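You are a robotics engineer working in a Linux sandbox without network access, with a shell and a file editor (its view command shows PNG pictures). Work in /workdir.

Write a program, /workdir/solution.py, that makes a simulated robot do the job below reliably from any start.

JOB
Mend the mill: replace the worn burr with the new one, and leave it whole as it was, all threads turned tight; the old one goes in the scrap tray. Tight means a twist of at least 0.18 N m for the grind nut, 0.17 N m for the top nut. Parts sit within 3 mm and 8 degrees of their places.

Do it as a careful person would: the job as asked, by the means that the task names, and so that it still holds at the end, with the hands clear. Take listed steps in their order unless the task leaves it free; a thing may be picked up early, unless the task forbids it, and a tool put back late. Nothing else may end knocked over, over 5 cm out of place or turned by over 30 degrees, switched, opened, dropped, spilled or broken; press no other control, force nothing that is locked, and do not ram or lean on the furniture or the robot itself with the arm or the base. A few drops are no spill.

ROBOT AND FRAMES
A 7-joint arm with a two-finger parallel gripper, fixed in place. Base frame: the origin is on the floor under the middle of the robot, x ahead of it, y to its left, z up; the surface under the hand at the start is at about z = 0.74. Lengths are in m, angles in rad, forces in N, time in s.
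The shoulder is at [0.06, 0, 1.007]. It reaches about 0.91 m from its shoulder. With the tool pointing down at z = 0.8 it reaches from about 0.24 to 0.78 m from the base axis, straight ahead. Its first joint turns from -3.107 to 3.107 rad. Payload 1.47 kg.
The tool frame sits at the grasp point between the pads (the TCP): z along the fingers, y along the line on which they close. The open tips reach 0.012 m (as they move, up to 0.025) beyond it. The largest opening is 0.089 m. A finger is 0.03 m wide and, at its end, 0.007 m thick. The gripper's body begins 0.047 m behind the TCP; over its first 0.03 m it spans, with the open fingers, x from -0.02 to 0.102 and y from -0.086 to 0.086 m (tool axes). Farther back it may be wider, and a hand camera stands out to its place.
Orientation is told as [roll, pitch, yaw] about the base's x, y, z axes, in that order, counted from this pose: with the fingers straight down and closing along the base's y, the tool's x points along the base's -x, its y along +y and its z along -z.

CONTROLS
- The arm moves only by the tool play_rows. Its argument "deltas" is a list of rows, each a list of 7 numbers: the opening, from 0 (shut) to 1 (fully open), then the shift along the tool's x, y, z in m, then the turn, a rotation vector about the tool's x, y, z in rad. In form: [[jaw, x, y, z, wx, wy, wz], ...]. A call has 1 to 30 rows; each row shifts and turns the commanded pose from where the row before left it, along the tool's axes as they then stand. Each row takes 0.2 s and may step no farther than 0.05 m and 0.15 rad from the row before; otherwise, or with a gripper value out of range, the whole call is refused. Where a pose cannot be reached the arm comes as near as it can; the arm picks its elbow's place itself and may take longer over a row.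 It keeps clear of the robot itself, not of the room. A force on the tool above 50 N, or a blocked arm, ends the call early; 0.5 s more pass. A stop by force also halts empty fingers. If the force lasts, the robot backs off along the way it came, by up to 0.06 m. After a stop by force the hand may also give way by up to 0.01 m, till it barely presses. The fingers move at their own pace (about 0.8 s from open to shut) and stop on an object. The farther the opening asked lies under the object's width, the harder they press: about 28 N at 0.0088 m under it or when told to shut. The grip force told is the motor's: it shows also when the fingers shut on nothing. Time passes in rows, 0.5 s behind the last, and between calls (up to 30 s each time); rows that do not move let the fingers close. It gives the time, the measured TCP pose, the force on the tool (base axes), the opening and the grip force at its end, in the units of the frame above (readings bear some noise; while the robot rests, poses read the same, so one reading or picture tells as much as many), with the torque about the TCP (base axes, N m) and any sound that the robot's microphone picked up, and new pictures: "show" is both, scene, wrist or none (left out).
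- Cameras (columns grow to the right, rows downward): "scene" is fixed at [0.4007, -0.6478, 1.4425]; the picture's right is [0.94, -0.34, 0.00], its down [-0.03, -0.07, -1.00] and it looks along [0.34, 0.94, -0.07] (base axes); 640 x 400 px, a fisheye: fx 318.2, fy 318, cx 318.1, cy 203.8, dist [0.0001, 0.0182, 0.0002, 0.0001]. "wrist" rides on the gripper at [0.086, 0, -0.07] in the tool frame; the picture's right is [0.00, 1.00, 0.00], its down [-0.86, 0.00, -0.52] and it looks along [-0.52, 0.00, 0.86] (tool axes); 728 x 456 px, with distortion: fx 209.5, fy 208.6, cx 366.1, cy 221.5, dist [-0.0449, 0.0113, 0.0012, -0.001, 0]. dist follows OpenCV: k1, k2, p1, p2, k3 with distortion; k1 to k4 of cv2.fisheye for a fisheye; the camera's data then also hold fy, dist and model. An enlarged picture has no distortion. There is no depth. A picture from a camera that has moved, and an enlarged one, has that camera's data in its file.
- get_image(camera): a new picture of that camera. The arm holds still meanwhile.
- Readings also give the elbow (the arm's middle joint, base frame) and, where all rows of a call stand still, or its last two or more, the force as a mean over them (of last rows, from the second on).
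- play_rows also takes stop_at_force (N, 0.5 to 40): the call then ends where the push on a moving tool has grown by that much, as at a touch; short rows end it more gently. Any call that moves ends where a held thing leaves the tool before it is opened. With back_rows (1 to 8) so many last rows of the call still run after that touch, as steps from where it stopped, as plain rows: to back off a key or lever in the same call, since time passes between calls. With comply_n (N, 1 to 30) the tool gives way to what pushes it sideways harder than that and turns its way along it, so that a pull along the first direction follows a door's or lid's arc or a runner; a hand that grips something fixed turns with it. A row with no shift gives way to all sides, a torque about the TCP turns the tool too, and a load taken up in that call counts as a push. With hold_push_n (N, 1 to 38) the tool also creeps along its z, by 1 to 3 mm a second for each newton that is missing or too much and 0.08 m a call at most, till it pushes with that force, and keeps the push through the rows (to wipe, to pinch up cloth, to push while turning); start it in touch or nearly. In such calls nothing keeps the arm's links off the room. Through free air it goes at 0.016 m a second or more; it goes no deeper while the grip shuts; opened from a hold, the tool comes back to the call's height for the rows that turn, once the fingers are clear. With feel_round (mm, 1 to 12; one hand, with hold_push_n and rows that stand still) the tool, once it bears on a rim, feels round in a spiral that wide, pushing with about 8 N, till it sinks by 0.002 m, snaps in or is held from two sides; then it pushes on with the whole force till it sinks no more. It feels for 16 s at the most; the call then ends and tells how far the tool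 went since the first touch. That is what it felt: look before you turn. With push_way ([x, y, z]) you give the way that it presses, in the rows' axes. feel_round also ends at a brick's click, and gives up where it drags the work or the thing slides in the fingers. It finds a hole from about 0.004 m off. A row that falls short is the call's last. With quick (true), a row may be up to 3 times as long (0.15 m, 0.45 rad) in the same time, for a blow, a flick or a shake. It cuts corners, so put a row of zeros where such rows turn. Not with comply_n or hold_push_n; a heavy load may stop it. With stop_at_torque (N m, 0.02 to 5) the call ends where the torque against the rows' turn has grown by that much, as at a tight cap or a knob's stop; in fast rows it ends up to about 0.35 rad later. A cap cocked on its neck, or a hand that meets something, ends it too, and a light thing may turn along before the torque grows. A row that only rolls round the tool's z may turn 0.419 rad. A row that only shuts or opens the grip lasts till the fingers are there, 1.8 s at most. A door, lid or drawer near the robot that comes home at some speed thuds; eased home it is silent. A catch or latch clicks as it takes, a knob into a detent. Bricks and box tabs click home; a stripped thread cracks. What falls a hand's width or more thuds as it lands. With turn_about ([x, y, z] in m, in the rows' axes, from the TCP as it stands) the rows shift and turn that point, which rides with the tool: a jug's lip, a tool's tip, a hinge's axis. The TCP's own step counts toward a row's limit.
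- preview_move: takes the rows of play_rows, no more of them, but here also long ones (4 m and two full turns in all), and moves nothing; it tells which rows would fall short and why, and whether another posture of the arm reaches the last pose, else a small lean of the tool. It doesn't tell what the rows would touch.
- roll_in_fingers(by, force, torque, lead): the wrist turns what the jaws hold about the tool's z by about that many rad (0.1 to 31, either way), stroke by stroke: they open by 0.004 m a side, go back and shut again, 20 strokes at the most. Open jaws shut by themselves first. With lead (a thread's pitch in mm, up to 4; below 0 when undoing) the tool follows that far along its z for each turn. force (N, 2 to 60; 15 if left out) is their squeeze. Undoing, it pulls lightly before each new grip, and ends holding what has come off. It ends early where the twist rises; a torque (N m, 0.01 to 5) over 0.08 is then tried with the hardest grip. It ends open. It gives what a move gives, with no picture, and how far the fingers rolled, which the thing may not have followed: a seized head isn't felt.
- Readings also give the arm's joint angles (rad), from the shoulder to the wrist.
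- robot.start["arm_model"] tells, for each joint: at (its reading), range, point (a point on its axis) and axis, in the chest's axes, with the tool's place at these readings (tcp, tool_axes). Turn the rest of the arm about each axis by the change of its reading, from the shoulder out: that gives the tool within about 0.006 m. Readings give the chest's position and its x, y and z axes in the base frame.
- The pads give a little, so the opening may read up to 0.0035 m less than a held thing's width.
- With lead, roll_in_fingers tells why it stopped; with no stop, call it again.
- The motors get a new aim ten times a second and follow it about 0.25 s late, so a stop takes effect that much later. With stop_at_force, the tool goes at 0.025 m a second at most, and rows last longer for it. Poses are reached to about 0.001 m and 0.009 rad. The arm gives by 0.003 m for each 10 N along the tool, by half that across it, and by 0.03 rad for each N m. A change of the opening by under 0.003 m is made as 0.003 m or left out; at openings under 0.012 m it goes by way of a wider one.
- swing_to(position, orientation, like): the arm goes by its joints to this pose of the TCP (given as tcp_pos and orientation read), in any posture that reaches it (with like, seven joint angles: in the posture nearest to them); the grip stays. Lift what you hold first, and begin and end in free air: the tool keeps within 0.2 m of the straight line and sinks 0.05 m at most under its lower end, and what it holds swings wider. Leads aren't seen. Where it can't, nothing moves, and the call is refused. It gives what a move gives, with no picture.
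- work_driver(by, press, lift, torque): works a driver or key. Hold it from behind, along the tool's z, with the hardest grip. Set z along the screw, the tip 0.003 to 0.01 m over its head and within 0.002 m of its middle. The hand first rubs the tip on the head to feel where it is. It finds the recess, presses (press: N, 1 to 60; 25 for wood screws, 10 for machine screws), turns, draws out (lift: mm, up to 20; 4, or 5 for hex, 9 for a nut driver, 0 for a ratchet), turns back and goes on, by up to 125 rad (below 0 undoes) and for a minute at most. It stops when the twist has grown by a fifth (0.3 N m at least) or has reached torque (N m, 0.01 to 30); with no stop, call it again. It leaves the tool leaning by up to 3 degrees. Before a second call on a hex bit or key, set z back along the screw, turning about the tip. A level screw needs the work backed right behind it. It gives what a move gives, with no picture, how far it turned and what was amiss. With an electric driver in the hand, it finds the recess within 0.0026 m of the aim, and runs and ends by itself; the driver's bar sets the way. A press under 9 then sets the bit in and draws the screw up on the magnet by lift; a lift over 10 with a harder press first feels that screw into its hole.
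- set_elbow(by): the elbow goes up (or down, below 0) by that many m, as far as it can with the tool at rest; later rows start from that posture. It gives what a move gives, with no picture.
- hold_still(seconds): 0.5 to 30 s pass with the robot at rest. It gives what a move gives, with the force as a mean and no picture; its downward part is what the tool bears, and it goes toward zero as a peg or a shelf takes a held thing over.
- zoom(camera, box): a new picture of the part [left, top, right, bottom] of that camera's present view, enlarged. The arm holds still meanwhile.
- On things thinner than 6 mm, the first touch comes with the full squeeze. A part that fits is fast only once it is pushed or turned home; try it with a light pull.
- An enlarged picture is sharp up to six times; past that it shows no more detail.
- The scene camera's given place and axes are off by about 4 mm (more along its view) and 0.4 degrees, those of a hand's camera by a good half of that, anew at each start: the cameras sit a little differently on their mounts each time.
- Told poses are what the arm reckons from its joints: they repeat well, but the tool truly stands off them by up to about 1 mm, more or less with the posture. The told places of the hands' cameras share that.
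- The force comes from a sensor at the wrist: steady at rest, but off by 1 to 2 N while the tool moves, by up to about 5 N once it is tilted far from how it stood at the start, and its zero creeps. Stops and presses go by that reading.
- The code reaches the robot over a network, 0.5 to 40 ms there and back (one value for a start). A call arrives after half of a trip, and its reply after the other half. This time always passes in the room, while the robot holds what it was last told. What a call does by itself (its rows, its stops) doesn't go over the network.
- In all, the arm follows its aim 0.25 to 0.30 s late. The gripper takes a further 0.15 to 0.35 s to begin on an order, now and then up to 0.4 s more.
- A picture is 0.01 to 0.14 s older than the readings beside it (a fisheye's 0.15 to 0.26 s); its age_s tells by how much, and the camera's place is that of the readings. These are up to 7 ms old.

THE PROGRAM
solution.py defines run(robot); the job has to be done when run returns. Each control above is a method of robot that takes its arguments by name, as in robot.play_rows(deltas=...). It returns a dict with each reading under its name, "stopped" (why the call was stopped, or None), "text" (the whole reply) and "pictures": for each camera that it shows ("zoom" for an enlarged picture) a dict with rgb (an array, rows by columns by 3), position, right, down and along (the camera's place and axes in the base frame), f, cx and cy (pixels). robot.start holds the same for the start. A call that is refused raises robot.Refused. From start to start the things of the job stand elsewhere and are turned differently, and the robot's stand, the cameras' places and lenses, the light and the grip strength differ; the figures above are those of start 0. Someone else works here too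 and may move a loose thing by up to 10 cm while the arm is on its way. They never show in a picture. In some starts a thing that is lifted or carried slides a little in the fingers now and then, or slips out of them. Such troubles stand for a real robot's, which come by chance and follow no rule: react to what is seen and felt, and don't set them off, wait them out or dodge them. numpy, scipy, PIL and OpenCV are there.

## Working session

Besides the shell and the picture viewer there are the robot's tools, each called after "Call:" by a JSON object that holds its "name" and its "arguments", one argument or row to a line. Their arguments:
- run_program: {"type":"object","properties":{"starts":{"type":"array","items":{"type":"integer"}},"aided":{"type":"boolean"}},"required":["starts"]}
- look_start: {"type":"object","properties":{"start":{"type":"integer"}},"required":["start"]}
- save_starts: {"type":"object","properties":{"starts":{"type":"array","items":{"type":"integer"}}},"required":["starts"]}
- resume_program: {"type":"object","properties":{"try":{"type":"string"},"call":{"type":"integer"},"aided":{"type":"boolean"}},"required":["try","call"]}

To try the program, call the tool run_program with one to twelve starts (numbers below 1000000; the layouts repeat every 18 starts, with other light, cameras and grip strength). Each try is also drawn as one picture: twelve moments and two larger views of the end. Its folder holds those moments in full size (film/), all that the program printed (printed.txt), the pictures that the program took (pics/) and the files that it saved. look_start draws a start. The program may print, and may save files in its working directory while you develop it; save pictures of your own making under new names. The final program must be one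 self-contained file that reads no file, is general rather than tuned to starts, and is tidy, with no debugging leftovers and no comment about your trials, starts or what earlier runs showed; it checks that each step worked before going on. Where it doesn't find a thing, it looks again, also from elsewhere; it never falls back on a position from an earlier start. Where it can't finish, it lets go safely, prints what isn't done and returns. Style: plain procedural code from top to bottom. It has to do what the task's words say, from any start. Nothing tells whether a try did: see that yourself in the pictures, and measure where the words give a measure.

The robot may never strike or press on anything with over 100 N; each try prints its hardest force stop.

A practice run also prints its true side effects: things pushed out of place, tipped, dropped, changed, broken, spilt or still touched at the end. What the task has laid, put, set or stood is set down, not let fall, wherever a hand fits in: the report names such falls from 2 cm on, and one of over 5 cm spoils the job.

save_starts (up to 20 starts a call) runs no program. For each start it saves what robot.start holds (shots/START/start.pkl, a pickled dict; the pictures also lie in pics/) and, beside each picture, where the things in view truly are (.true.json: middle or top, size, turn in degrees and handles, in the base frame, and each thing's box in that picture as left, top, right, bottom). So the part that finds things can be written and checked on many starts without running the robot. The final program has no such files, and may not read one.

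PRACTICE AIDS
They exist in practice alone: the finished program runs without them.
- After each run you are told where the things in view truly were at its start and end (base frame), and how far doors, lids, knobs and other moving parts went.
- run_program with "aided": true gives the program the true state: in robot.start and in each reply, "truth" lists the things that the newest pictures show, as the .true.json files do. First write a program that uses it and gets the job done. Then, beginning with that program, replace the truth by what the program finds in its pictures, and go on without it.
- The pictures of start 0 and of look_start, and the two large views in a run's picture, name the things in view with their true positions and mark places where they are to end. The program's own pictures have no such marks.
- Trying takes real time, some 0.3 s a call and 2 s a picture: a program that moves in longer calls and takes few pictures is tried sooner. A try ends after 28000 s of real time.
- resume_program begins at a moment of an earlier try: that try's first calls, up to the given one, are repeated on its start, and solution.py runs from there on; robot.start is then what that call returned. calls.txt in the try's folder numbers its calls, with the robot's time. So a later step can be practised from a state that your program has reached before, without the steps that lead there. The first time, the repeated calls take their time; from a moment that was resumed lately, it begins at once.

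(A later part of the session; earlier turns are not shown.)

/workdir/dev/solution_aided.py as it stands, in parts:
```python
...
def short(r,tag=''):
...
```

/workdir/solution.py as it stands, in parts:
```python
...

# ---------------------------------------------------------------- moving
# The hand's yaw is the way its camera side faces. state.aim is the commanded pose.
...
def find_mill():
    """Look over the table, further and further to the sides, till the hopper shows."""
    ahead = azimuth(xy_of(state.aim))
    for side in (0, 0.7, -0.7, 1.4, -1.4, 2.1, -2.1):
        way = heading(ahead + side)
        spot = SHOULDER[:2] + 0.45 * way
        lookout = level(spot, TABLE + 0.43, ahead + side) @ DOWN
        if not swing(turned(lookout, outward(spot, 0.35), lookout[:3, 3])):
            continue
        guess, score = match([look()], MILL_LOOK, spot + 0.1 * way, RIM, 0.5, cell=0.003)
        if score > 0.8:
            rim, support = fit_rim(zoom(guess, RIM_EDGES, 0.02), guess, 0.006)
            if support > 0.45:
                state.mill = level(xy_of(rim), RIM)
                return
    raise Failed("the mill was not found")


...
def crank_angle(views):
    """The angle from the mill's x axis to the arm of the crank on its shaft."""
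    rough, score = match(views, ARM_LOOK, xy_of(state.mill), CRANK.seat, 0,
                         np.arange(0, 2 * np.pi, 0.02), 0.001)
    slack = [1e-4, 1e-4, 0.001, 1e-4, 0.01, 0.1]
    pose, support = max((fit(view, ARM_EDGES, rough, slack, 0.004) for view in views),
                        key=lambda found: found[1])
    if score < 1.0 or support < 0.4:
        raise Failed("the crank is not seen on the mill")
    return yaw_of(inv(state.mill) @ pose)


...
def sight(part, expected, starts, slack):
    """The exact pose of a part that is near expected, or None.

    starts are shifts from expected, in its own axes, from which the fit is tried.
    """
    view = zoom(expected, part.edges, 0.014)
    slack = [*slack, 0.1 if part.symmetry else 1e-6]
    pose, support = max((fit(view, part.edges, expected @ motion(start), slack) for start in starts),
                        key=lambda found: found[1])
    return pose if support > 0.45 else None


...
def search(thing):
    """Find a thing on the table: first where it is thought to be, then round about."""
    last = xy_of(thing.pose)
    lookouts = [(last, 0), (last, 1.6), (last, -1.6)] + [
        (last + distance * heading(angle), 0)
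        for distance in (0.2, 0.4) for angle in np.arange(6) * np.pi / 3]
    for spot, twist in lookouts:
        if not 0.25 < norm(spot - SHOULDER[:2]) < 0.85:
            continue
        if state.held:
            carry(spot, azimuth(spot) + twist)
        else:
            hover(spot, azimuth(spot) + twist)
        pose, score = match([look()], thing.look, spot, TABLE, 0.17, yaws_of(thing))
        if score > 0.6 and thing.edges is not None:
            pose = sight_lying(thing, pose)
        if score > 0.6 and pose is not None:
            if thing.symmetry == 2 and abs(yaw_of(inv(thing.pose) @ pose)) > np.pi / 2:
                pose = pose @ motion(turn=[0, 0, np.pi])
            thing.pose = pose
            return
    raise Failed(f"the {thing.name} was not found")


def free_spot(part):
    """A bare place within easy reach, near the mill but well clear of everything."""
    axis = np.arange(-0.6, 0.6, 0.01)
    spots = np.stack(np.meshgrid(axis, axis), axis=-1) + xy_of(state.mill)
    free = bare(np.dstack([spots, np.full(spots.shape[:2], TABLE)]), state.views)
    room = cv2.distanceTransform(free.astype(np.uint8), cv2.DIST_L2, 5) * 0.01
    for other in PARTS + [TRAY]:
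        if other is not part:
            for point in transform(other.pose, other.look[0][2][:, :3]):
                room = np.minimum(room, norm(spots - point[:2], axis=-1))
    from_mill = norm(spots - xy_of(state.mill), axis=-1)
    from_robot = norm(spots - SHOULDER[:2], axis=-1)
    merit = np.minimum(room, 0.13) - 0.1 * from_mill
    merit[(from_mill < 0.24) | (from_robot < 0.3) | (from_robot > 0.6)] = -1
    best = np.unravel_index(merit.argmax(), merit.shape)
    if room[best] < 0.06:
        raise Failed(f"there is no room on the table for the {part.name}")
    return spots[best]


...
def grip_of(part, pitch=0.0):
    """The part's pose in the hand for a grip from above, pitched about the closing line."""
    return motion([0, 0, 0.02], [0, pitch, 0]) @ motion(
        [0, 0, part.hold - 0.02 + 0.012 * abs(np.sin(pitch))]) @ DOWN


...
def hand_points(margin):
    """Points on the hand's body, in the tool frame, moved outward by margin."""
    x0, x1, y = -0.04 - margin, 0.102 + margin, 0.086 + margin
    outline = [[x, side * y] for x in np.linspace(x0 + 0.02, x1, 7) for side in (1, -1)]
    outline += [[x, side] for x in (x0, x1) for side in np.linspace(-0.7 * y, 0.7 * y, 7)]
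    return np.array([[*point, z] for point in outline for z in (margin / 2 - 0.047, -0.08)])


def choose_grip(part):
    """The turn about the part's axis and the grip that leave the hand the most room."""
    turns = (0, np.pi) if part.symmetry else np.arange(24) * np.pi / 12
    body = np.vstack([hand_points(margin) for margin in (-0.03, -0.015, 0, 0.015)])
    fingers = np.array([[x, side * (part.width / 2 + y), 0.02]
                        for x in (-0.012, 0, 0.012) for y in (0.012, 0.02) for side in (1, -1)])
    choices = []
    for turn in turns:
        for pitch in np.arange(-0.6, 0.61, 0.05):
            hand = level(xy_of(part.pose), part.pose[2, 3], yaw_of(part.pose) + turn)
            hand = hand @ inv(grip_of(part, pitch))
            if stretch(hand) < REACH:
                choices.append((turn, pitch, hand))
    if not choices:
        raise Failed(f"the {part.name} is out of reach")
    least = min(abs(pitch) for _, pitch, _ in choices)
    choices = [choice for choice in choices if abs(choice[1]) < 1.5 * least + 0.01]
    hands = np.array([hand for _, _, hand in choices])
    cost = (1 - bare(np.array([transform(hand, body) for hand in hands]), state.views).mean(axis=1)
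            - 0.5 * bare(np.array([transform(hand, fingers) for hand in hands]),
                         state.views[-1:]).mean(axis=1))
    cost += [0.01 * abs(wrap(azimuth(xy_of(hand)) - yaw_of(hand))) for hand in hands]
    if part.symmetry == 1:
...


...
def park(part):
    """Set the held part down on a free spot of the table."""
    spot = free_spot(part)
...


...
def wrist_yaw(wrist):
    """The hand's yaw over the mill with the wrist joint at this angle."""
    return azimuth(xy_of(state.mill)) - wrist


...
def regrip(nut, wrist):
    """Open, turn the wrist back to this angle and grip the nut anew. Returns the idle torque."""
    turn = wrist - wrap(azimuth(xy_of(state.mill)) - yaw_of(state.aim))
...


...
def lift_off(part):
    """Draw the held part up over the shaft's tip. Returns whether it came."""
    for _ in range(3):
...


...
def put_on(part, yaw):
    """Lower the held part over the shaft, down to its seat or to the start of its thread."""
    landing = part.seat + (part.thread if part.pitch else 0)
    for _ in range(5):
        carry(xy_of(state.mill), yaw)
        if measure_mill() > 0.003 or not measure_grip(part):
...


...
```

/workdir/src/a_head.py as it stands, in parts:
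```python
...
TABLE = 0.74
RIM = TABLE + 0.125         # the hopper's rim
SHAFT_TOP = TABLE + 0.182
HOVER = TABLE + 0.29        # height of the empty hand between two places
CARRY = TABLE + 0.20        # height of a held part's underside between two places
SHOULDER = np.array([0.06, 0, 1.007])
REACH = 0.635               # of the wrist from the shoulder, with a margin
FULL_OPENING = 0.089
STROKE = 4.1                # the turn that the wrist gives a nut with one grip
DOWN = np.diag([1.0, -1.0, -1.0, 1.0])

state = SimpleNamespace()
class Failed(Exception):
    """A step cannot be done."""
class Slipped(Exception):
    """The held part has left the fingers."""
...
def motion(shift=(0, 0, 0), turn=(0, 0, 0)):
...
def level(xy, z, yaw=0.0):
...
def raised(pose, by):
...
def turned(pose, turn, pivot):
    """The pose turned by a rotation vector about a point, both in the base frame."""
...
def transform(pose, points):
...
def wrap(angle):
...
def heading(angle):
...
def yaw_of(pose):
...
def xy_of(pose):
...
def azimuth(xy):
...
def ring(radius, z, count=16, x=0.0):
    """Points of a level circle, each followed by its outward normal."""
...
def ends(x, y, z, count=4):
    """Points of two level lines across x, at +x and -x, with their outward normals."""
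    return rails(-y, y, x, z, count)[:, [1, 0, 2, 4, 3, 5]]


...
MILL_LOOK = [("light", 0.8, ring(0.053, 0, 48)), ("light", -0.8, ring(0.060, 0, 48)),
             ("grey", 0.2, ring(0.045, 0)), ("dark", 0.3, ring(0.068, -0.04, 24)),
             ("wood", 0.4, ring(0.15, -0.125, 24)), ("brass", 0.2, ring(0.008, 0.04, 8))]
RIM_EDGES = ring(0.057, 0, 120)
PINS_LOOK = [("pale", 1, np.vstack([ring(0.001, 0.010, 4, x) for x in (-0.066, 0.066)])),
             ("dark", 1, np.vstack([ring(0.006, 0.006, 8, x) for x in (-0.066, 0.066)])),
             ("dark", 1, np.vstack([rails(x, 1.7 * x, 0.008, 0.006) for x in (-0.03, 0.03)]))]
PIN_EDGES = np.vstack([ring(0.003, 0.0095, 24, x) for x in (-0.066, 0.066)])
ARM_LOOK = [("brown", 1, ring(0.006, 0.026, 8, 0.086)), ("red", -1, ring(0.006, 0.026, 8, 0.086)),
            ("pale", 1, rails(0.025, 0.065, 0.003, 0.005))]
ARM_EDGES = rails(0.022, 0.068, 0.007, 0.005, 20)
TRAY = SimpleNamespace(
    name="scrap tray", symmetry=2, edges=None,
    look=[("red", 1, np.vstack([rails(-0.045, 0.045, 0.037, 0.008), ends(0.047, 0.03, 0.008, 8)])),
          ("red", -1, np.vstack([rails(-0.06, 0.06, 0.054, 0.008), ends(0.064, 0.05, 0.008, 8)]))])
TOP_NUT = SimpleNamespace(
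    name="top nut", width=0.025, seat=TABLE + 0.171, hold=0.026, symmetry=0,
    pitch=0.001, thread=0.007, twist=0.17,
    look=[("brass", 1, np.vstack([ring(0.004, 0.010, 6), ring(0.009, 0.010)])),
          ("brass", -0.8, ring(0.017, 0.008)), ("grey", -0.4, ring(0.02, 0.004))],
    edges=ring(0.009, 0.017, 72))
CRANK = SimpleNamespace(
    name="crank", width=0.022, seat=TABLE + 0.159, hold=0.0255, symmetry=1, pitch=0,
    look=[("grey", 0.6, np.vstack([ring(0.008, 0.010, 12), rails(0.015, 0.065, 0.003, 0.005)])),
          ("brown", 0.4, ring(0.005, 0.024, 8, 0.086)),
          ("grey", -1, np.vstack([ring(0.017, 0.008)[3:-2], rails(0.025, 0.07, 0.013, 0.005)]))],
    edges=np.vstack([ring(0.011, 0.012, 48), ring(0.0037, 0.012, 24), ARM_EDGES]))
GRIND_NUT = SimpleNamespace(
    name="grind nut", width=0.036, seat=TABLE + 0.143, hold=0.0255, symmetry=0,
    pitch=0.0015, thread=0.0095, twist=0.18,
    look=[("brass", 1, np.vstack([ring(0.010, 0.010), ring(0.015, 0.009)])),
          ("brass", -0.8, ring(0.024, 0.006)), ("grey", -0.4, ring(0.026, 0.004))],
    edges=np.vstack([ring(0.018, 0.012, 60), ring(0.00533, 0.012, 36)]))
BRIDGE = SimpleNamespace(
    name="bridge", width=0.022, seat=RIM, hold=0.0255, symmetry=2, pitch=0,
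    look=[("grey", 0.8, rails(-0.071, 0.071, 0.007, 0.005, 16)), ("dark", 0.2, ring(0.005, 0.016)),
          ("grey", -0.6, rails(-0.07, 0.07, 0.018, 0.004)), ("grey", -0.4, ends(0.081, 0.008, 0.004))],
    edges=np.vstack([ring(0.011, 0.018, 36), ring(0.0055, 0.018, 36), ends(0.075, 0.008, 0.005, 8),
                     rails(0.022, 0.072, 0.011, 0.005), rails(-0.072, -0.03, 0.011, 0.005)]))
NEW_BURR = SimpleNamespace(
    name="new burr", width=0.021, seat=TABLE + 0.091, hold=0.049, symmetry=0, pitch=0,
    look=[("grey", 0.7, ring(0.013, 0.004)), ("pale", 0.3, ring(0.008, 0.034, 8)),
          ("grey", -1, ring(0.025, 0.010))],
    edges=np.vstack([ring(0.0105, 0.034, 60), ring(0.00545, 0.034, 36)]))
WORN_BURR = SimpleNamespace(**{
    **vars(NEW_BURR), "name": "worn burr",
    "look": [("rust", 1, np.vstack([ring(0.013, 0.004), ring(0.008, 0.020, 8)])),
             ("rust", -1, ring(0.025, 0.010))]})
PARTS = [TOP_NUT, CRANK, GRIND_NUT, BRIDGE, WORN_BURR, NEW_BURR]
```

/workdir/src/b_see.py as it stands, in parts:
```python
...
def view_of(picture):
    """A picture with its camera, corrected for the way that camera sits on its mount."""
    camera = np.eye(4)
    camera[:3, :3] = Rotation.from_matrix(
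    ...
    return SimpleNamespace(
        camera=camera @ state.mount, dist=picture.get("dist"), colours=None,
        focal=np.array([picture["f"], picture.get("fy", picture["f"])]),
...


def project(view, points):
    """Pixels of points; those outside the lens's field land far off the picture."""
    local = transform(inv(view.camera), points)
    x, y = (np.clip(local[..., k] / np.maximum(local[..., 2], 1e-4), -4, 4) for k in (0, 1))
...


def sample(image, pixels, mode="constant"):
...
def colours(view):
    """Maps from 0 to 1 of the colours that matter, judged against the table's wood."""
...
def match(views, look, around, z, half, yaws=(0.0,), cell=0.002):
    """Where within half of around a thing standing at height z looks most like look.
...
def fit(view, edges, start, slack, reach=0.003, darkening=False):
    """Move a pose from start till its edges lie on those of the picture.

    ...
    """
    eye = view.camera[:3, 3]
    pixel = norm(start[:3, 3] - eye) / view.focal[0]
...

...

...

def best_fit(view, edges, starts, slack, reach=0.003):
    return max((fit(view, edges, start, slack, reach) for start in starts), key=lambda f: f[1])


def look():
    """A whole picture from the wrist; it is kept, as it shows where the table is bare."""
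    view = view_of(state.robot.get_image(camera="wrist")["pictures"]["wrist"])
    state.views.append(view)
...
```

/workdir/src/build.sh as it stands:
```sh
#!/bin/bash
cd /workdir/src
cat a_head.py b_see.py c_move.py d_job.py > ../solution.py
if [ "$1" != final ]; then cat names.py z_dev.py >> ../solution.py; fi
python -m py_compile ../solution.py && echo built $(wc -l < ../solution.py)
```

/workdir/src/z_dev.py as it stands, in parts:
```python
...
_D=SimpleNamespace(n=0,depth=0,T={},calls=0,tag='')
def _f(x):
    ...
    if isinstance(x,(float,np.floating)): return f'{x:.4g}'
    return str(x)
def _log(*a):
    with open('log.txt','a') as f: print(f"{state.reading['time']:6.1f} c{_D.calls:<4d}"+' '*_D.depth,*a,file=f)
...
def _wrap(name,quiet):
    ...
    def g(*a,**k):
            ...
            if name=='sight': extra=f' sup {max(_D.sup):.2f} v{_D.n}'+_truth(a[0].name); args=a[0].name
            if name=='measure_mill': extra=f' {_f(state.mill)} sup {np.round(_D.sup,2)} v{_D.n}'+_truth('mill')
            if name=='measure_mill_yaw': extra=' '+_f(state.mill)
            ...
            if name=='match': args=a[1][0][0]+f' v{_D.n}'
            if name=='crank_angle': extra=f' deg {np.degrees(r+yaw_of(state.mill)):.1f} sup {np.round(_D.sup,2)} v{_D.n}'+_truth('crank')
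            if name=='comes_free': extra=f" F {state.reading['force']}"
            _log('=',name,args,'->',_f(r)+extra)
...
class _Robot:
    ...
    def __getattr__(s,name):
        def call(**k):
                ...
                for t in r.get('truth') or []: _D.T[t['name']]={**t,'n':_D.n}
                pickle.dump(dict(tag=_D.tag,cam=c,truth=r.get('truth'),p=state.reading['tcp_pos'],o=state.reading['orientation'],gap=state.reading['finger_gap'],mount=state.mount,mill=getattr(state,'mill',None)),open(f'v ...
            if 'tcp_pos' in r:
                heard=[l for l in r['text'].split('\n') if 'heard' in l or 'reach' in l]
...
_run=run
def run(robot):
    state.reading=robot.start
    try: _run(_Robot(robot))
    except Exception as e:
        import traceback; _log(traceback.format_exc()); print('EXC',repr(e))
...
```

```bash
cd /workdir/src && cp -r /workdir/src /workdir/dev/src_019 && python - <<'E'
import re
p='a_head.py'; s=open(p).read()
s=s.replace("pitch=0.001, thread=0.007, twist=0.17","pitch=0.001, thread=0.006, twist=0.17").replace("pitch=0.0015, thread=0.0095, twist=0.18","pitch=0.0015, thread=0.009, twist=0.18")
s=s.replace("symmetry=1, pitch=0,","symmetry=1, thread=0,").replace("symmetry=2, pitch=0,","symmetry=2, thread=0,").replace("symmetry=0, pitch=0,","symmetry=0, thread=0,")
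s=s.replace("DOWN = np.diag","DRAG = 0.15                 # how far the top nut drags the crank round as it is run down\nDOWN = np.diag")
open(p,'w').write(s)

p='b_see.py'; s=open(p).read()
s=s.replace('''    """A picture with its camera, corrected for the way that camera sits on its mount."""
''','''    """A picture with its lens and the pose that is told for its camera."""
''')
s=s.replace("camera=camera @ state.mount, dist","camera=camera, dist")
s=s.replace('''def project(view, points):
    """Pixels of points; those outside the lens's field land far off the picture."""
    local = transform(inv(view.camera), points)''','''def eye_of(view):
    """The camera's pose, corrected for the way it sits on its mount."""
    return view.camera @ state.mount


def project(view, points):
    """Pixels of points; those outside the lens's field land far off the picture."""
    local = transform(inv(eye_of(view)), points)''')
s=s.replace("eye = view.camera[:3, 3]","eye = eye_of(view)[:3, 3]")
a=s.index("def best_fit"); b=s.index("# ---------------------------------------------------------------- moving") if "- moving" in s else len(s)
s=s[:a]+'''def best_fit(view, edges, starts, slack):
    return max((fit(view, edges, start, slack) for start in starts), key=lambda found: found[1])


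def look():
    """A whole picture from the wrist. Where it shows bare table is kept in mind."""
    view = view_of(state.robot.get_image(camera="wrist")["pictures"]["wrist"])
    state.surveys.append(SimpleNamespace(**{
        **vars(view), "rgb": None, "colours": {"wood": colours(view)["wood"]}}))
    return view


def zoom(pose, edges, margin):
    """An enlarged picture, with the arm at rest, of edges that are expected at pose."""
    note(state.robot.hold_still(seconds=0.5))
    lens = SimpleNamespace(**{**vars(state.lens), "camera": measured() @ state.lens.camera})
    points = transform(pose, edges[:, :3])
    pixels = project(lens, points[:, None] + ring(margin, 0, 8)[:, :3]).reshape(-1, 2)
    size = np.array(lens.rgb.shape[1::-1])
    low, high = np.clip(pixels.min(axis=0), 0, size), np.clip(pixels.max(axis=0), 0, size)
    half = np.maximum((high - low) / 2, 38)
    middle = np.clip((low + high) / 2, half, size - half)
    box = [int(value) for value in (*(middle - half), *(middle + half))]
    return view_of(state.robot.zoom(camera="wrist", box=box)["pictures"]["zoom"])


def bare(points, views):
    """For each point, whether some view sees the bare table through it."""
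    return np.any([sample(colours(view)["wood"], project(view, points)) > 0.5
                   for view in views], axis=0)

'''
open(p,'w').write(s)
E
cat > c_move.py <<'E'

# ---------------------------------------------------------------- moving
# The hand's yaw is the way its camera side faces. state.aim is the commanded pose,
# state.held the part in the fingers and state.grip that part's pose in the hand.

def measured():
    pose = motion(state.reading["tcp_pos"])
    pose[:3, :3] = Rotation.from_euler("xyz", state.reading["orientation"]).as_matrix()
    return pose @ motion(turn=[0, np.pi, 0])


def note(reading):
    """Keep the robot's newest reading, and notice if the held part is gone."""
    state.reading = reading
    part = state.held
    if part and state.opening == 0 and reading["finger_gap"] < 0.012:
        state.aim = measured()
        part.pose = state.aim @ state.grip
        let_go()
        raise Slipped(f"the {part.name} slipped out of the fingers")


def lean_and_yaw(hand):
    """The hand's lean from straight down, as a rotation vector, and its yaw."""
    axis = np.cross([0, 0, -1], hand[:3, 2])
    lean = axis / max(norm(axis), 1e-9) * np.arctan2(norm(axis), -hand[2, 2])
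    return lean, yaw_of(motion(turn=-lean) @ hand)


def stretch(hand):
    """How far the arm has to reach from its shoulder for this pose."""
    wrist = hand[:3, 3] - 0.247 * hand[:3, 2] - SHOULDER
    return np.hypot(wrist @ hand[:3, 2], norm(np.cross(wrist, hand[:3, 2])) - 0.076)


def outward(xy, angle):
    """The rotation vector that swings the fingers away from the robot."""
    return angle * np.array([np.sin(azimuth(xy)), -np.cos(azimuth(xy)), 0])


def within_reach(hand, pivot):
    """The pose, leant outward about pivot as far as the arm needs to get there."""
    for angle in np.arange(0, 0.8, 0.02):
        leant = turned(hand, outward(pivot, angle), pivot)
        if stretch(leant) < REACH:
            break
    return leant


def play(poses, openings, **stops):
    """Go through the poses, one row each. Returns whether the call was cut short."""
    rows, aim = [], state.aim
    for pose, opening in zip(poses, np.broadcast_to(openings, len(poses))):
        step = inv(aim) @ pose
        # The robot takes rows to four decimals; what is left over goes into the next row.
        row = np.round([*step[:3, 3], *Rotation.from_matrix(step[:3, :3]).as_rotvec()], 4)
        aim = aim @ motion(row[:3], row[3:])
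        rows.append([float(opening / FULL_OPENING), *row.tolist()])
        state.opening = opening
    note(state.robot.play_rows(deltas=rows, **stops))
    stopped = bool(state.reading["stopped"])
    if stopped and "stop_at_force" in stops:
        way = aim[:3, 3] - state.aim[:3, 3]
        share = (measured() - state.aim)[:3, 3] @ way / max(way @ way, 1e-12)
        aim = motion(share * way) @ state.aim
    elif stopped:
        aim = measured()
    if norm((aim - measured())[:3, 3]) > 0.006:
        aim, stopped = measured(), True
    state.aim = aim
    return stopped


def move(target, opening=None, step=0.04, **stops):
    """Go straight to target, turning the way the wrist allows. Returns whether it stopped short."""
    start = state.aim
    (lean0, yaw0), (lean1, yaw1) = lean_and_yaw(start), lean_and_yaw(target)
    wrist = state.reading["joint angles"][6] + wrap(azimuth(xy_of(target)) - azimuth(xy_of(start)))
    turn = wrap(yaw1 - yaw0)
    if abs(turn) > 0.3:
        turn = wrist - wrap(wrist - turn)
    shift = (target - start)[:3, 3]
    count = int(max(norm(shift) / step, np.hypot(turn, norm(lean1 - lean0)) / 0.14)) + 1
    poses = [motion(start[:3, 3] + share * shift, lean0 + share * (lean1 - lean0))
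             @ motion(turn=[0, 0, yaw0 + share * turn]) @ DOWN
             for share in np.arange(1, count + 1) / count]
    opening = state.opening if opening is None else opening
    return any(play(poses[k:k + 30], opening, **stops) for k in range(0, count, 30))


def swing(hand):
    """Take this pose with the elbow up and the wrist unwound. Returns whether that was allowed."""
    bearing = azimuth(xy_of(hand))
    angles = Rotation.from_matrix((hand @ motion(turn=[0, np.pi, 0]))[:3, :3]).as_euler("xyz")
    like = [bearing, 0, 0, 1.5, 0, 1.5, wrap(bearing - lean_and_yaw(hand)[1])]
    try:
        note(state.robot.swing_to(position=hand[:3, 3].tolist(), orientation=angles.tolist(),
                                  like=[float(angle) for angle in like]))
    except state.robot.Refused:
        return False
    state.aim = measured() if state.reading["stopped"] else hand
    return not state.reading["stopped"]


def fly(hand, opening=None):
    """Rise to the height of this pose, then go across to it; gently with a part in the hand."""
    step = 0.02 if state.held else 0.04
    rise = hand[2, 3] - state.aim[2, 3]
    if rise > 0.005:
        above = raised(state.aim, rise)
        move(within_reach(above, above[:3, 3]), step=step)
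    move(within_reach(hand, hand[:3, 3]), opening, step)
    if state.reading["stopped"]:
        raise Failed("the arm was stopped on its way")


def hover(xy, yaw, opening=FULL_OPENING, height=HOVER):
    """Bring the empty hand high over a place."""
    fly(level(xy, height, yaw) @ DOWN, opening)
    swing(state.aim)


def carry(xy, yaw):
    """Bring the held part upright over a place, clear above the mill."""
    fly(level(xy, CARRY, yaw) @ inv(state.grip))


def rolls(start, angle, sink=0.0, step=0.41):
    """Poses that roll the hand about its own axis, clockwise as seen from above."""
    count = int(abs(angle) / step - 1e-6) + 1
    return [start @ motion([0, 0, sink * k / count], [0, 0, angle * k / count])
            for k in range(1, count + 1)]


def let_go():
    """Open the fingers a little and draw them back from the held part."""
    part, state.held = state.held, None
    play([state.aim], part.width + 0.014)
    move(state.aim @ motion([0, 0, -0.045]), step=0.02)

E
cat > d_job.py <<'E'

# ---------------------------------------------------------------- finding the mill

def on_axis(z, yaw):
    return level(xy_of(state.mill), z, yaw)


def off_axis(pose):
    return norm(xy_of(pose) - xy_of(state.mill))


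def wrist_yaw(wrist):
    """The hand's yaw over the mill with the wrist joint at this angle."""
    return azimuth(xy_of(state.mill)) - wrist


def fit_rim(view, start, reach=0.004):
    return fit(view, RIM_EDGES, start, [0.005, 0.005, 0.005, 1e-4, 1e-4, 1e-6], reach, True)


def find_mill():
    """Look over the table, further and further to the sides, till the hopper shows."""
    ahead = azimuth(xy_of(state.aim))
    for side in (0, 0.7, -0.7, 1.4, -1.4, 2.1, -2.1):
        way = heading(ahead + side)
        spot = SHOULDER[:2] + 0.45 * way
        lookout = level(spot, TABLE + 0.43, ahead + side) @ DOWN
        if not swing(turned(lookout, outward(spot, 0.35), lookout[:3, 3])):
            continue
        guess, score = match([look()], MILL_LOOK, spot + 0.1 * way, RIM, 0.5, cell=0.003)
        if score > 0.8:
            rim, support = fit_rim(zoom(guess, RIM_EDGES, 0.02), guess, 0.006)
            if support > 0.45:
                state.mill = level(xy_of(rim), RIM)
                return True
    return False


def calibrate(sightings):
    """Find how the camera sits on its mount: the rim is at one place from every side."""
    def mount(values):
        return motion(values[2:5] * 0.003, values[5:] * 0.004)

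    def misfit(values):
        rim = [*(xy_of(state.mill) + values[:2] * 0.001), RIM]
        return np.concatenate([(transform(camera @ mount(values), seen) - rim) / 0.0003
                               for camera, seen in sightings] + [values[2:]])

    solution = least_squares(misfit, np.zeros(8))
    if len(sightings) < 3 or abs(solution.fun[:-6]).max() > 5:
        return False
    state.mount = mount(solution.x)
    state.mill = level(xy_of(state.mill) + solution.x[:2] * 0.001, RIM)
    return True


def study_mill():
    """See the mill and the table round it from four sides. Returns whether all was clear."""
    wide, close, sightings = [], [], []
    for wrist in (-2.3, -0.77, 0.77, 2.3):
        hover(xy_of(state.mill), wrist_yaw(wrist))
        wide.append(look())
        guess, _ = match(wide[-1:], MILL_LOOK, xy_of(state.mill), RIM, 0.13)
        close.append(zoom(guess, RIM_EDGES, 0.04))
        rim, support = fit_rim(close[-1], guess)
        if support > 0.5:
            sightings.append((close[-1].camera, transform(inv(eye_of(close[-1])), rim[:3, 3])))
            state.mill = level(xy_of(rim), RIM)
    if not calibrate(sightings) or not measure_mill_yaw(close, np.arange(0, np.pi, 0.01)):
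        return False
    state.crank_angle = crank_angle(close)
    if state.crank_angle is None:
        return False
    for part in PARTS:
        part.pose = home_of(part)
    for thing in (TRAY, NEW_BURR):
        thing.pose, _ = match(wide, thing.look, xy_of(state.mill), TABLE, 0.45,
                              yaws_of(thing)[::4], 0.003)
    return True


def home_of(part):
    """The pose of a part on the whole mill."""
    return on_axis(part.seat, yaw_of(state.mill) + (state.crank_angle if part is CRANK else 0))


def measure_mill_yaw(views, yaws):
    """Update the mill's yaw from the two pins that carry the bridge, if they show."""
    rough, score = match(views, PINS_LOOK, xy_of(state.mill), RIM, 0, yaws, 0.0007)
    if score > 1.3:
        slack = [0.002, 0.002, 0.002, 1e-4, 1e-4, 0.03]
        fits = [fit(view, np.vstack([RIM_EDGES, PIN_EDGES]), rough, slack, 0.002, True)[0]
                for view in views]
        state.mill = state.mill @ motion(turn=[0, 0, np.median(
            [yaw_of(inv(state.mill) @ pose) for pose in fits])])
    return score > 1.3


def mill_in_place():
    """Measure the mill from where the hand is. If it has moved, follow it and return False."""
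    rim, support = fit_rim(zoom(state.mill, RIM_EDGES, 0.02), state.mill)
    if support > 0.3 and off_axis(rim) < 0.003:
        state.mill = level(xy_of(rim), RIM, yaw_of(state.mill))
        return True
    before = state.mill
    for side in (1.2, -1.2):
        go_over(xy_of(state.mill), wrist_yaw(side / 3))
        guess, _ = match([look()], MILL_LOOK, xy_of(state.mill), RIM, 0.13)
        view = zoom(guess, RIM_EDGES, 0.02)
        rim, support = fit_rim(view, guess)
        if support > 0.3:
            state.mill = level(xy_of(rim), RIM, yaw_of(state.mill))
            measure_mill_yaw([view], yaw_of(state.mill) + np.arange(-0.8, 0.8, 0.01))
    for part in PARTS:
        if norm(xy_of(part.pose) - xy_of(before)) < 0.01:
            part.pose = state.mill @ inv(before) @ part.pose
    return False


def crank_angle(views):
    """The angle from the mill's x axis to the arm of the crank on its shaft, or None."""
    rough, score = match(views, ARM_LOOK, xy_of(state.mill), CRANK.seat, 0,
                         np.arange(0, 2 * np.pi, 0.02), 0.001)
    slack = [0.0005, 0.0005, 0.001, 1e-4, 0.01, 0.1]
    pose, support = max((fit(view, ARM_EDGES, rough, slack, 0.004) for view in views),
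                        key=lambda found: found[1])
    return yaw_of(inv(state.mill) @ pose) if score > 1.0 and support > 0.4 else None


# ---------------------------------------------------------------- finding loose things

def go_over(xy, yaw, height=HOVER):
    """Bring the hand high over a place, whether it holds something or not."""
    if state.held:
        fly(level(xy, height, yaw) @ DOWN)
    else:
        hover(xy, yaw, height=height)


def yaws_of(thing):
    return np.arange(0, 2 * np.pi / thing.symmetry, 0.07) if thing.symmetry else [0.0]


def sight(part, expected, changes, slack):
    """The exact pose of a part that is near expected, or None.

    The fit is tried from each of the changes to expected, which are in its own axes.
    """
    pose, support = best_fit(zoom(expected, part.edges, 0.014), part.edges,
                             [expected @ change for change in changes],
                             [*slack, 0.1 if part.symmetry else 1e-6])
    return pose if support > 0.45 else None


def sight_lying(part, expected):
    changes = [motion([x, y, 0]) for x in (0, -0.003, 0.003) for y in (0, -0.003, 0.003)]
    return sight(part, expected, changes, [0.005, 0.005, 0.001, 0.005, 0.01])


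def sight_on_shaft(part):
    """The pose of a part that is threaded on the shaft, at whatever height, or None."""
    turns = np.arange(-0.21, 0.22, 0.07) if part.symmetry else [0]
    changes = [motion([0, 0, z], [0, 0, turn]) for turn in turns for z in (0, 0.004, 0.008, 0.012)]
    pose = sight(part, on_axis(part.seat, yaw_of(part.pose)), changes,
                 [0.001, 0.001, 0.004, 0.01, 0.03])
    return pose if pose is not None and off_axis(pose) < 0.004 else None


def sight_on_table(thing, spot):
    """The pose of a thing that stands upright on the table near spot, or None."""
    pose, score = match([look()], thing.look, spot, TABLE, 0.17, yaws_of(thing))
    if score < 0.6:
        return None
    if thing.symmetry == 2 and abs(yaw_of(inv(thing.pose) @ pose)) > np.pi / 2:
        pose = pose @ motion(turn=[0, 0, np.pi])
    return pose if thing is TRAY else sight_lying(thing, pose)


def search_shaft(part):
    """Look for a part on the shaft, from one side after another. Returns whether it is there."""
    for side in (0, 0.8, -0.8):
        hover(xy_of(state.mill), shaft_yaw(part) + side, part.width + 0.014)
        mill_in_place()
        pose = sight_on_shaft(part)
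        if pose is not None:
            part.pose = pose
            return True
    return False


def search_table(thing):
    """Find a thing on the table: first where it is thought to be, then round about."""
    last = xy_of(thing.pose)
    lookouts = [(last, side, HOVER) for side in (0, 1.6, -1.6)] + [
        (last + distance * heading(angle), 0, HOVER + 0.06)
        for distance in (0.2, 0.4) for angle in np.arange(6) * np.pi / 3]
    for spot, side, height in lookouts:
        distance = norm(spot - SHOULDER[:2])
        if not 0.2 < distance < 0.9:
            continue
        go_over(SHOULDER[:2] + np.clip(distance, 0.3, 0.68) * heading(azimuth(spot)),
                azimuth(spot) + side, height)
        pose = sight_on_table(thing, spot)
        if pose is not None:
            thing.pose = pose
            return
    raise Failed(f"the {thing.name} was not found")


def free_spot(part):
    """A bare place within easy reach, near the mill but well clear of everything."""
    axis = np.arange(-0.6, 0.6, 0.01)
    spots = np.stack(np.meshgrid(axis, axis), axis=-1) + xy_of(state.mill)
    free = bare(np.dstack([spots, np.full(spots.shape[:2], TABLE)]), state.surveys)
    room = cv2.distanceTransform(free.astype(np.uint8), cv2.DIST_L2, 5) * 0.01
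    for other in PARTS + [TRAY]:
        if other is not part:
            for point in transform(other.pose, other.look[0][2][:, :3]):
                room = np.minimum(room, norm(spots - point[:2], axis=-1))
    from_mill = norm(spots - xy_of(state.mill), axis=-1)
    from_robot = norm(spots - SHOULDER[:2], axis=-1)
    merit = np.minimum(room, 0.13) - 0.1 * from_mill
    merit[(from_mill < 0.24) | (from_robot < 0.3) | (from_robot > 0.6)] = -1
    best = np.unravel_index(merit.argmax(), merit.shape)
    if room[best] < 0.06:
        raise Failed(f"there is no room on the table for the {part.name}")
    return spots[best]


# ---------------------------------------------------------------- picking up and setting down

def grip_of(part, turn=0.0, pitch=0.0):
    """The part's pose in the hand for a grip from above, pitched about the closing line."""
    return (motion([0, 0, 0.02], [0, pitch, 0])
            @ motion([0, 0, part.hold - 0.02 + 0.012 * abs(np.sin(pitch))])
            @ DOWN @ motion(turn=[0, 0, turn]))


def measure_grip():
    """Update how the held part sits in the fingers, where it may have slid."""
    changes = [motion(shift) for shift in ([0, 0, 0], [0, 0, -0.004], [0, 0, 0.004], [0, 0, -0.008],
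                                           [-0.005, 0, 0], [0.005, 0, 0])]
    pose = sight(state.held, measured() @ state.grip, changes, [0.004, 0.004, 0.004, 0.02, 0.02])
    if pose is not None:
        state.grip = inv(measured()) @ pose
        state.held.pose = pose
    return pose is not None


def close_on(part, grip):
    """Shut the fingers. Returns whether they hold the part; if not, they draw back."""
    play([state.aim], 0)
    state.held, state.grip = part, grip
    if abs(state.reading["finger_gap"] - part.width) < 0.003 and measure_grip():
        return True
    let_go()
    return False


def hand_points(margin):
    """Points on the hand's body, in the tool frame, moved outward by margin."""
    x0, x1, y = -0.04 - margin, 0.102 + margin, 0.086 + margin
    outline = [[x, side * y] for x in np.linspace(x0 + 0.02, x1, 7) for side in (1, -1)]
    outline += [[x, side] for x in (x0, x1) for side in np.linspace(-0.7 * y, 0.7 * y, 7)]
    return np.array([[*point, z] for point in outline for z in (margin / 2 - 0.047, -0.08)])


def standing(part):
    return level(xy_of(part.pose), TABLE, yaw_of(part.pose))


def choose_grip(part):
    """Of the grips in reach of a part on the table, the one that leaves the hand most room."""
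    turns = (0, np.pi) if part.symmetry else np.arange(24) * np.pi / 12
    choices = [(turn, pitch) for turn in turns for pitch in np.arange(-12, 13) * 0.05
               if stretch(standing(part) @ inv(grip_of(part, turn, pitch))) < REACH]
    if not choices:
        raise Failed(f"the {part.name} is out of reach")
    least = min(abs(pitch) for _, pitch in choices)
    grips = [grip_of(part, turn, pitch) for turn, pitch in choices if abs(pitch) < 1.5 * least + 0.01]
    hands = [standing(part) @ inv(grip) for grip in grips]
    body = np.vstack([hand_points(margin) for margin in (-0.03, -0.015, 0, 0.015)])
    fingers = np.array([[x, side * (part.width / 2 + y), 0.02]
                        for x in (-0.012, 0, 0.012) for y in (0.012, 0.02) for side in (1, -1)])
    room = (bare(np.array([transform(hand, body) for hand in hands]), state.surveys).mean(axis=1)
            + 0.5 * bare(np.array([transform(hand, fingers) for hand in hands]),
                         state.surveys[-1:]).mean(axis=1))
    winding = np.array([abs(wrap(azimuth(xy_of(hand)) - yaw_of(hand))) for hand in hands])
    return grips[(room - 0.01 * winding).argmax()]


def pick_up(part):
    """Take a part from the table, watching it till the fingers are round it.

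    Returns whether it is held, and upright in the hand.
    """
    grip = choose_grip(part)
    hand = standing(part) @ inv(grip)
    hover(xy_of(hand), lean_and_yaw(hand)[1], part.width + 0.02)
    above = raised(hand, 0.045)
    if move(within_reach(raised(above, 0.08), above[:3, 3])) or move(above):
        return False
    seen = sight_lying(part, part.pose)
    if seen is None:
        return False
    part.pose = seen
    hand = standing(part) @ inv(grip)
    move(raised(hand, 0.04))
    move(hand, step=0.005, stop_at_force=5)
    if state.aim[2, 3] > hand[2, 3] + 0.003 or sight_lying(part, part.pose) is None:
        move(above, step=0.02)
        return False
    if not close_on(part, grip):
        return False
    move(raised(state.aim, 0.04), step=0.012)
    if state.grip[2, 2] > -0.995:
        park(part)
    return state.held is part


def set_down(xy, z):
    """Carry the held part to a place, lower it till it touches, and let go."""
    part = state.held
    yaw = yaw_of(state.aim @ state.grip)
    if not part.symmetry:
        yaw += azimuth(xy) - lean_and_yaw(state.aim)[1]
    carry(xy, yaw)
    measure_grip()
    hand = within_reach(level(xy, z, yaw) @ inv(state.grip), [*xy, z])
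    move(within_reach(raised(hand, 0.1), hand[:3, 3] + [0, 0, 0.1]), step=0.02)
    move(raised(hand, 0.03), step=0.02)
    move(raised(hand, -0.015), step=0.004, stop_at_force=3)
    part.pose = measured() @ state.grip
    let_go()


def park(part):
    """Set the held part down on a free spot of the table."""
    set_down(free_spot(part), TABLE)
    return True


def scrap(burr):
    """Stand the held burr in the scrap tray. Returns whether it is seen there afterwards."""
    search_table(TRAY)
    set_down(xy_of(TRAY.pose), TABLE + 0.004)
    search_table(TRAY)
    pose, score = match([look()], burr.look, xy_of(TRAY.pose), TABLE + 0.004, 0.025)
    return score > 0.35


# ---------------------------------------------------------------- taking parts off the shaft

def shaft_yaw(part):
    """The hand's yaw for taking a part off the shaft."""
    if part.thread:
        return wrist_yaw(STROKE / 2)
    if part is CRANK:
        return yaw_of(part.pose)
    return min((yaw_of(part.pose), yaw_of(part.pose) + np.pi),
               key=lambda yaw: abs(wrap(wrist_yaw(0) - yaw)))


def grip_on_shaft(part):
    """Come down round a part on the shaft and grip it. Returns whether it is held."""
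    yaw, z = shaft_yaw(part), max(part.pose[2, 3] - 0.0005, part.seat)
    grip = grip_of(part, yaw_of(part.pose) - yaw if part.symmetry else 0)
    high = max(SHAFT_TOP + 0.04, z + part.hold + 0.03)
    fly(on_axis(high, yaw) @ DOWN, part.width + 0.014)
    if not mill_in_place():
        return False
    state.idle = state.reading
    move(on_axis(high, yaw) @ DOWN)
    move(on_axis(z + part.hold, yaw) @ DOWN, step=0.005, stop_at_force=5)
    return state.aim[2, 3] < z + part.hold + 0.002 and close_on(part, grip)


def regrip(nut, wrist):
    """Open, turn the wrist back to this angle and grip the nut anew."""
    turn = wrist - wrap(wrist_yaw(0) - yaw_of(state.aim))
    height = np.clip(nut.pose[2, 3], nut.seat, nut.seat + nut.thread + 0.002)
    play([state.aim], nut.width + 0.011)
    move(on_axis(height + nut.hold, yaw_of(state.aim)) @ DOWN)
    state.idle = state.reading
    poses = rolls(state.aim, turn)
    play(poses + poses[-1:], [state.opening] * len(poses) + [0])
    state.grip = grip_of(nut)


def comes_free():
    """Pull lightly, bit by bit; if the held nut resists, go back."""
    start = state.aim
    for rise in (0.002, 0.0035, 0.005):
        play([raised(start, rise)] * 3, 0)
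        if state.reading["force"][2] < state.idle["force"][2] - 2.5:
            play([start], 0)
            return False
    return True


def unscrew(nut):
    """Turn the held nut up its thread. Returns whether it has come free."""
    for _ in range(20):
        play(rolls(state.aim, -STROKE, -nut.pitch * STROKE / (2 * np.pi)), 0)
        seen = measure_grip()
        if (not seen or nut.pose[2, 3] > nut.seat + nut.thread - 0.0015) and comes_free():
            return True
        regrip(nut, STROKE / 2)
    return False


def lift_off():
    """Draw the held part up over the shaft's tip. Returns whether it came."""
    for _ in range(3):
        rise = SHAFT_TOP + 0.012 - (state.aim @ state.grip)[2, 3]
        if not move(raised(state.aim, max(rise, 0.002)), step=0.005, stop_at_force=5):
            return True
    return False


def take_off(part):
    """Take the uppermost part off the shaft. Returns whether it is held and clear."""
    if not grip_on_shaft(part):
        return False
    if (not part.thread or unscrew(part)) and lift_off():
        return True
    let_go()
    return False


def fetch(part):
    """Get a part into the fingers, from the shaft or from the table."""
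    for _ in range(6):
        if off_axis(part.pose) < 0.05 and search_shaft(part):
            held = take_off(part)
        else:
            search_table(part)
            held = pick_up(part)
        if held:
            return
    raise Failed(f"the {part.name} could not be taken")


# ---------------------------------------------------------------- putting parts on the shaft

def put_on(part):
    """Lower the held part over the shaft, down to its seat or to the start of its thread.

    Returns whether it got there.
    """
    landing = part.seat + part.thread
    for _ in range(6):
        if part.symmetry:
            yaw = yaw_of(home_of(part)) + (DRAG if part is CRANK else 0)
        else:
            hand_yaw = wrist_yaw(-STROKE / 2 if part.thread else 0)
            yaw = hand_yaw + yaw_of(DOWN @ state.grip)
        carry(xy_of(state.mill), yaw)
        if not mill_in_place() or not measure_grip():
            continue
        move(on_axis(SHAFT_TOP + 0.004, yaw) @ inv(state.grip))
        for _ in range(4):
            before = state.aim[2, 3]
            move(on_axis(landing - 0.005, yaw) @ inv(state.grip),
                 step=0.003 if part.thread else 0.005, stop_at_force=4)
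            arrived = (measured() @ state.grip)[2, 3] < landing + 0.002
            if arrived or before - state.aim[2, 3] < 0.001:
                break
        if arrived and measure_grip() and abs(part.pose[2, 3] - landing) < 0.0025:
            return True
        lift_off()
    return False


def tighten(nut):
    """Turn on in small steps till the twist is well over what is asked. Returns whether it is."""
    regrip(nut, -1.6)
    twists = []
    while len(twists) < 30 and max(twists, default=0) < nut.twist + 0.12:
        play(rolls(state.aim, 0.1), 0)
        twists.append(state.reading["torque"][2] - state.idle["torque"][2])
    return max(twists) > nut.twist + 0.05


def start_thread(nut):
    """Press the held nut lightly and turn it about the shaft, however it sits in the fingers."""
    start, lead = raised(state.aim, -0.0015), nut.pitch * STROKE / (2 * np.pi)
    play([raised(turned(start, [0, 0, -STROKE * share], state.mill[:3, 3]), -lead * share)
          for share in np.linspace(0, 1, 30)], 0, stop_at_torque=0.15)
    measure_grip()


def run_down(nut):
    """Screw the held nut down to its seat. Returns whether it is tight there."""
    for _ in range(20):
        left = nut.pose[2, 3] - nut.seat
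        sink = nut.pitch * STROKE / (2 * np.pi) + (0.001 if left > nut.thread - 0.001 else 0)
        regrip(nut, -STROKE / 2)
        stopped = play(rolls(state.aim, STROKE, sink, 0.41 if left > 0.002 else 0.2), 0,
                       stop_at_torque=0.12)
        measure_grip()
        if stopped and nut.pose[2, 3] < nut.seat + 0.0015 and tighten(nut):
            return True
    return False


def seated(part):
    """Look whether a part sits on the mill where it belongs."""
    if not search_shaft(part):
        return False
    error = inv(home_of(part)) @ part.pose
    return norm(error[:3, 3]) < 0.003 and (part is not BRIDGE or abs(yaw_of(error)) < 0.1)


def refit(part):
    """Fit the held part to the mill. Returns whether it sits as it should."""
    if not put_on(part):
        park(part)
        return False
    tight = True
    if part.thread:
        start_thread(part)
        tight = run_down(part)
    let_go()
    return tight and seated(part)


def crank_error():
    """How far the crank is turned from the way it pointed at first."""
    for side in (0, 0.5, -0.5, 1.0):
        hover(xy_of(state.mill), yaw_of(home_of(CRANK)) + side)
        if mill_in_place():
            angle = crank_angle([zoom(state.mill, RIM_EDGES, 0.05)])
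            if angle is not None:
                return wrap(angle - state.crank_angle)
    raise Failed("the crank is not seen on the mill")


def grip_top_nut():
    if not any(search_shaft(TOP_NUT) and grip_on_shaft(TOP_NUT) for _ in range(4)):
        raise Failed("the top nut could not be gripped")


def point_crank():
    """If the top nut has left the crank askew, slacken it, nudge the crank and tighten again."""
    ahead = DRAG / 3
    for attempt in range(4):
        error = crank_error()
        if abs(error) < 0.07:
            return
        ahead -= error if attempt else 0
        grip_top_nut()
        play(rolls(state.aim, -STROKE, -TOP_NUT.pitch * STROKE / (2 * np.pi)), 0)
        let_go()
        angles = yaw_of(home_of(CRANK)) + np.linspace(crank_error(), ahead, 12)
        poses = [on_axis(CRANK.seat + 0.022, angle) @ motion([0.047, 0, 0]) @ DOWN for angle in angles]
        move(raised(poses[0], 0.05), 0.035)
        if not move(poses[0], step=0.005, stop_at_force=5):
            play(poses[:1], 0.0155)
            play(poses, 0.0155)
            play(poses[-1:], 0.035)
        grip_top_nut()
        tight = run_down(TOP_NUT)
        let_go()
        if not tight:
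            raise Failed("the top nut does not get tight")
    raise Failed("the crank does not stay the way it pointed")


# ---------------------------------------------------------------- the job

def handle(part, step):
    """Fetch a part and do a step with it, over again if it slips or the step goes wrong."""
    for _ in range(5):
        try:
            fetch(part)
            if step(part):
                return
        except Slipped as slip:
            print(f"{slip}; looking for it")
    raise Failed(f"the {part.name} does not stay where it is put")


def withdraw():
    """Leave nothing in the fingers and take the hand up, clear of everything."""
    try:
        if state.held and off_axis(state.aim) < 0.01 and state.aim[2, 3] < CARRY:
            let_go()
        elif state.held:
            park(state.held)
        fly(raised(state.aim, max(HOVER - state.aim[2, 3], 0)), FULL_OPENING)
    except (Failed, Slipped, state.robot.Refused) as trouble:
        print(f"the hand could not withdraw: {trouble}")


def run(robot):
    state.robot, state.reading = robot, robot.start
    state.aim, state.opening, state.held = measured(), FULL_OPENING, None
    state.mount, state.surveys = np.eye(4), []
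    state.lens = view_of(robot.start["pictures"]["wrist"])
    state.lens.camera = inv(measured()) @ state.lens.camera
    steps = [(TOP_NUT, park), (CRANK, park), (GRIND_NUT, park), (BRIDGE, park), (WORN_BURR, scrap),
             (NEW_BURR, refit), (BRIDGE, refit), (GRIND_NUT, refit), (CRANK, refit), (TOP_NUT, refit)]
    try:
        if not any(find_mill() and study_mill() for _ in range(3)):
            raise Failed("the mill was not found")
        search_table(NEW_BURR)
        while steps:
            handle(*steps[0])
            steps.pop(0)
        point_crank()
        print("The mill is mended.")
    except (Failed, robot.Refused) as trouble:
        print(f"Stopped: {trouble}.")
        for part, step in steps:
            print(f"Not done: {step.__name__} the {part.name}")
    withdraw()
E
cat > names.py <<'E'
_LOUD='find_mill study_mill search_table search_shaft pick_up park take_off grip_on_shaft unscrew put_on run_down start_thread tighten refit scrap point_crank handle withdraw'
_QUIET='match sight mill_in_place calibrate crank_angle crank_error free_spot choose_grip comes_free lift_off close_on seated'
E
python - <<'E'
p='z_dev.py'; s=open(p).read()
s=s.replace("if name=='measure_mill':","if name=='mill_in_place':")
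s=s.replace("if name=='crank_angle': extra=f' deg {np.degrees(r+yaw_of(state.mill)):.1f}","if name=='crank_angle': extra=f' deg {np.degrees((r or 0)+yaw_of(state.mill)):.1f}")
s=s.replace("            if name=='comes_free'","            if name=='calibrate': extra=f' {state.mount[:3,3].round(4)} {Rotation.from_matrix(state.mount[:3,:3]).as_rotvec().round(4)}'\n            if name=='comes_free'")
s=s.replace("    return str(x)\n","    return getattr(x,'__name__',str(x))\n")
s=s.replace("        return r\n    globals()","        elif r is False: _log('<',name,'FALSE')\n        return r\n    globals()")
s=s.replace("if 'tcp_pos' in r:","if 'tcp_pos' in r and name!='hold_still':")
s=s.replace("    try: _run(_Robot(robot))\n","    try: (globals().get('_experiment') or _run)(_Robot(robot)); _D.tag='end'; look()\n")
open(p,'w').write(s)
p='build.sh'; s=open(p).read()
s=s.replace('cat names.py z_dev.py >> ../solution.py','cat names.py z_dev.py $1 >> ../solution.py')
open(p,'w').write(s)
E
./build.sh; python -m pyflakes ../solution.py 2>/dev/null | head
```

```text
built 1171
```

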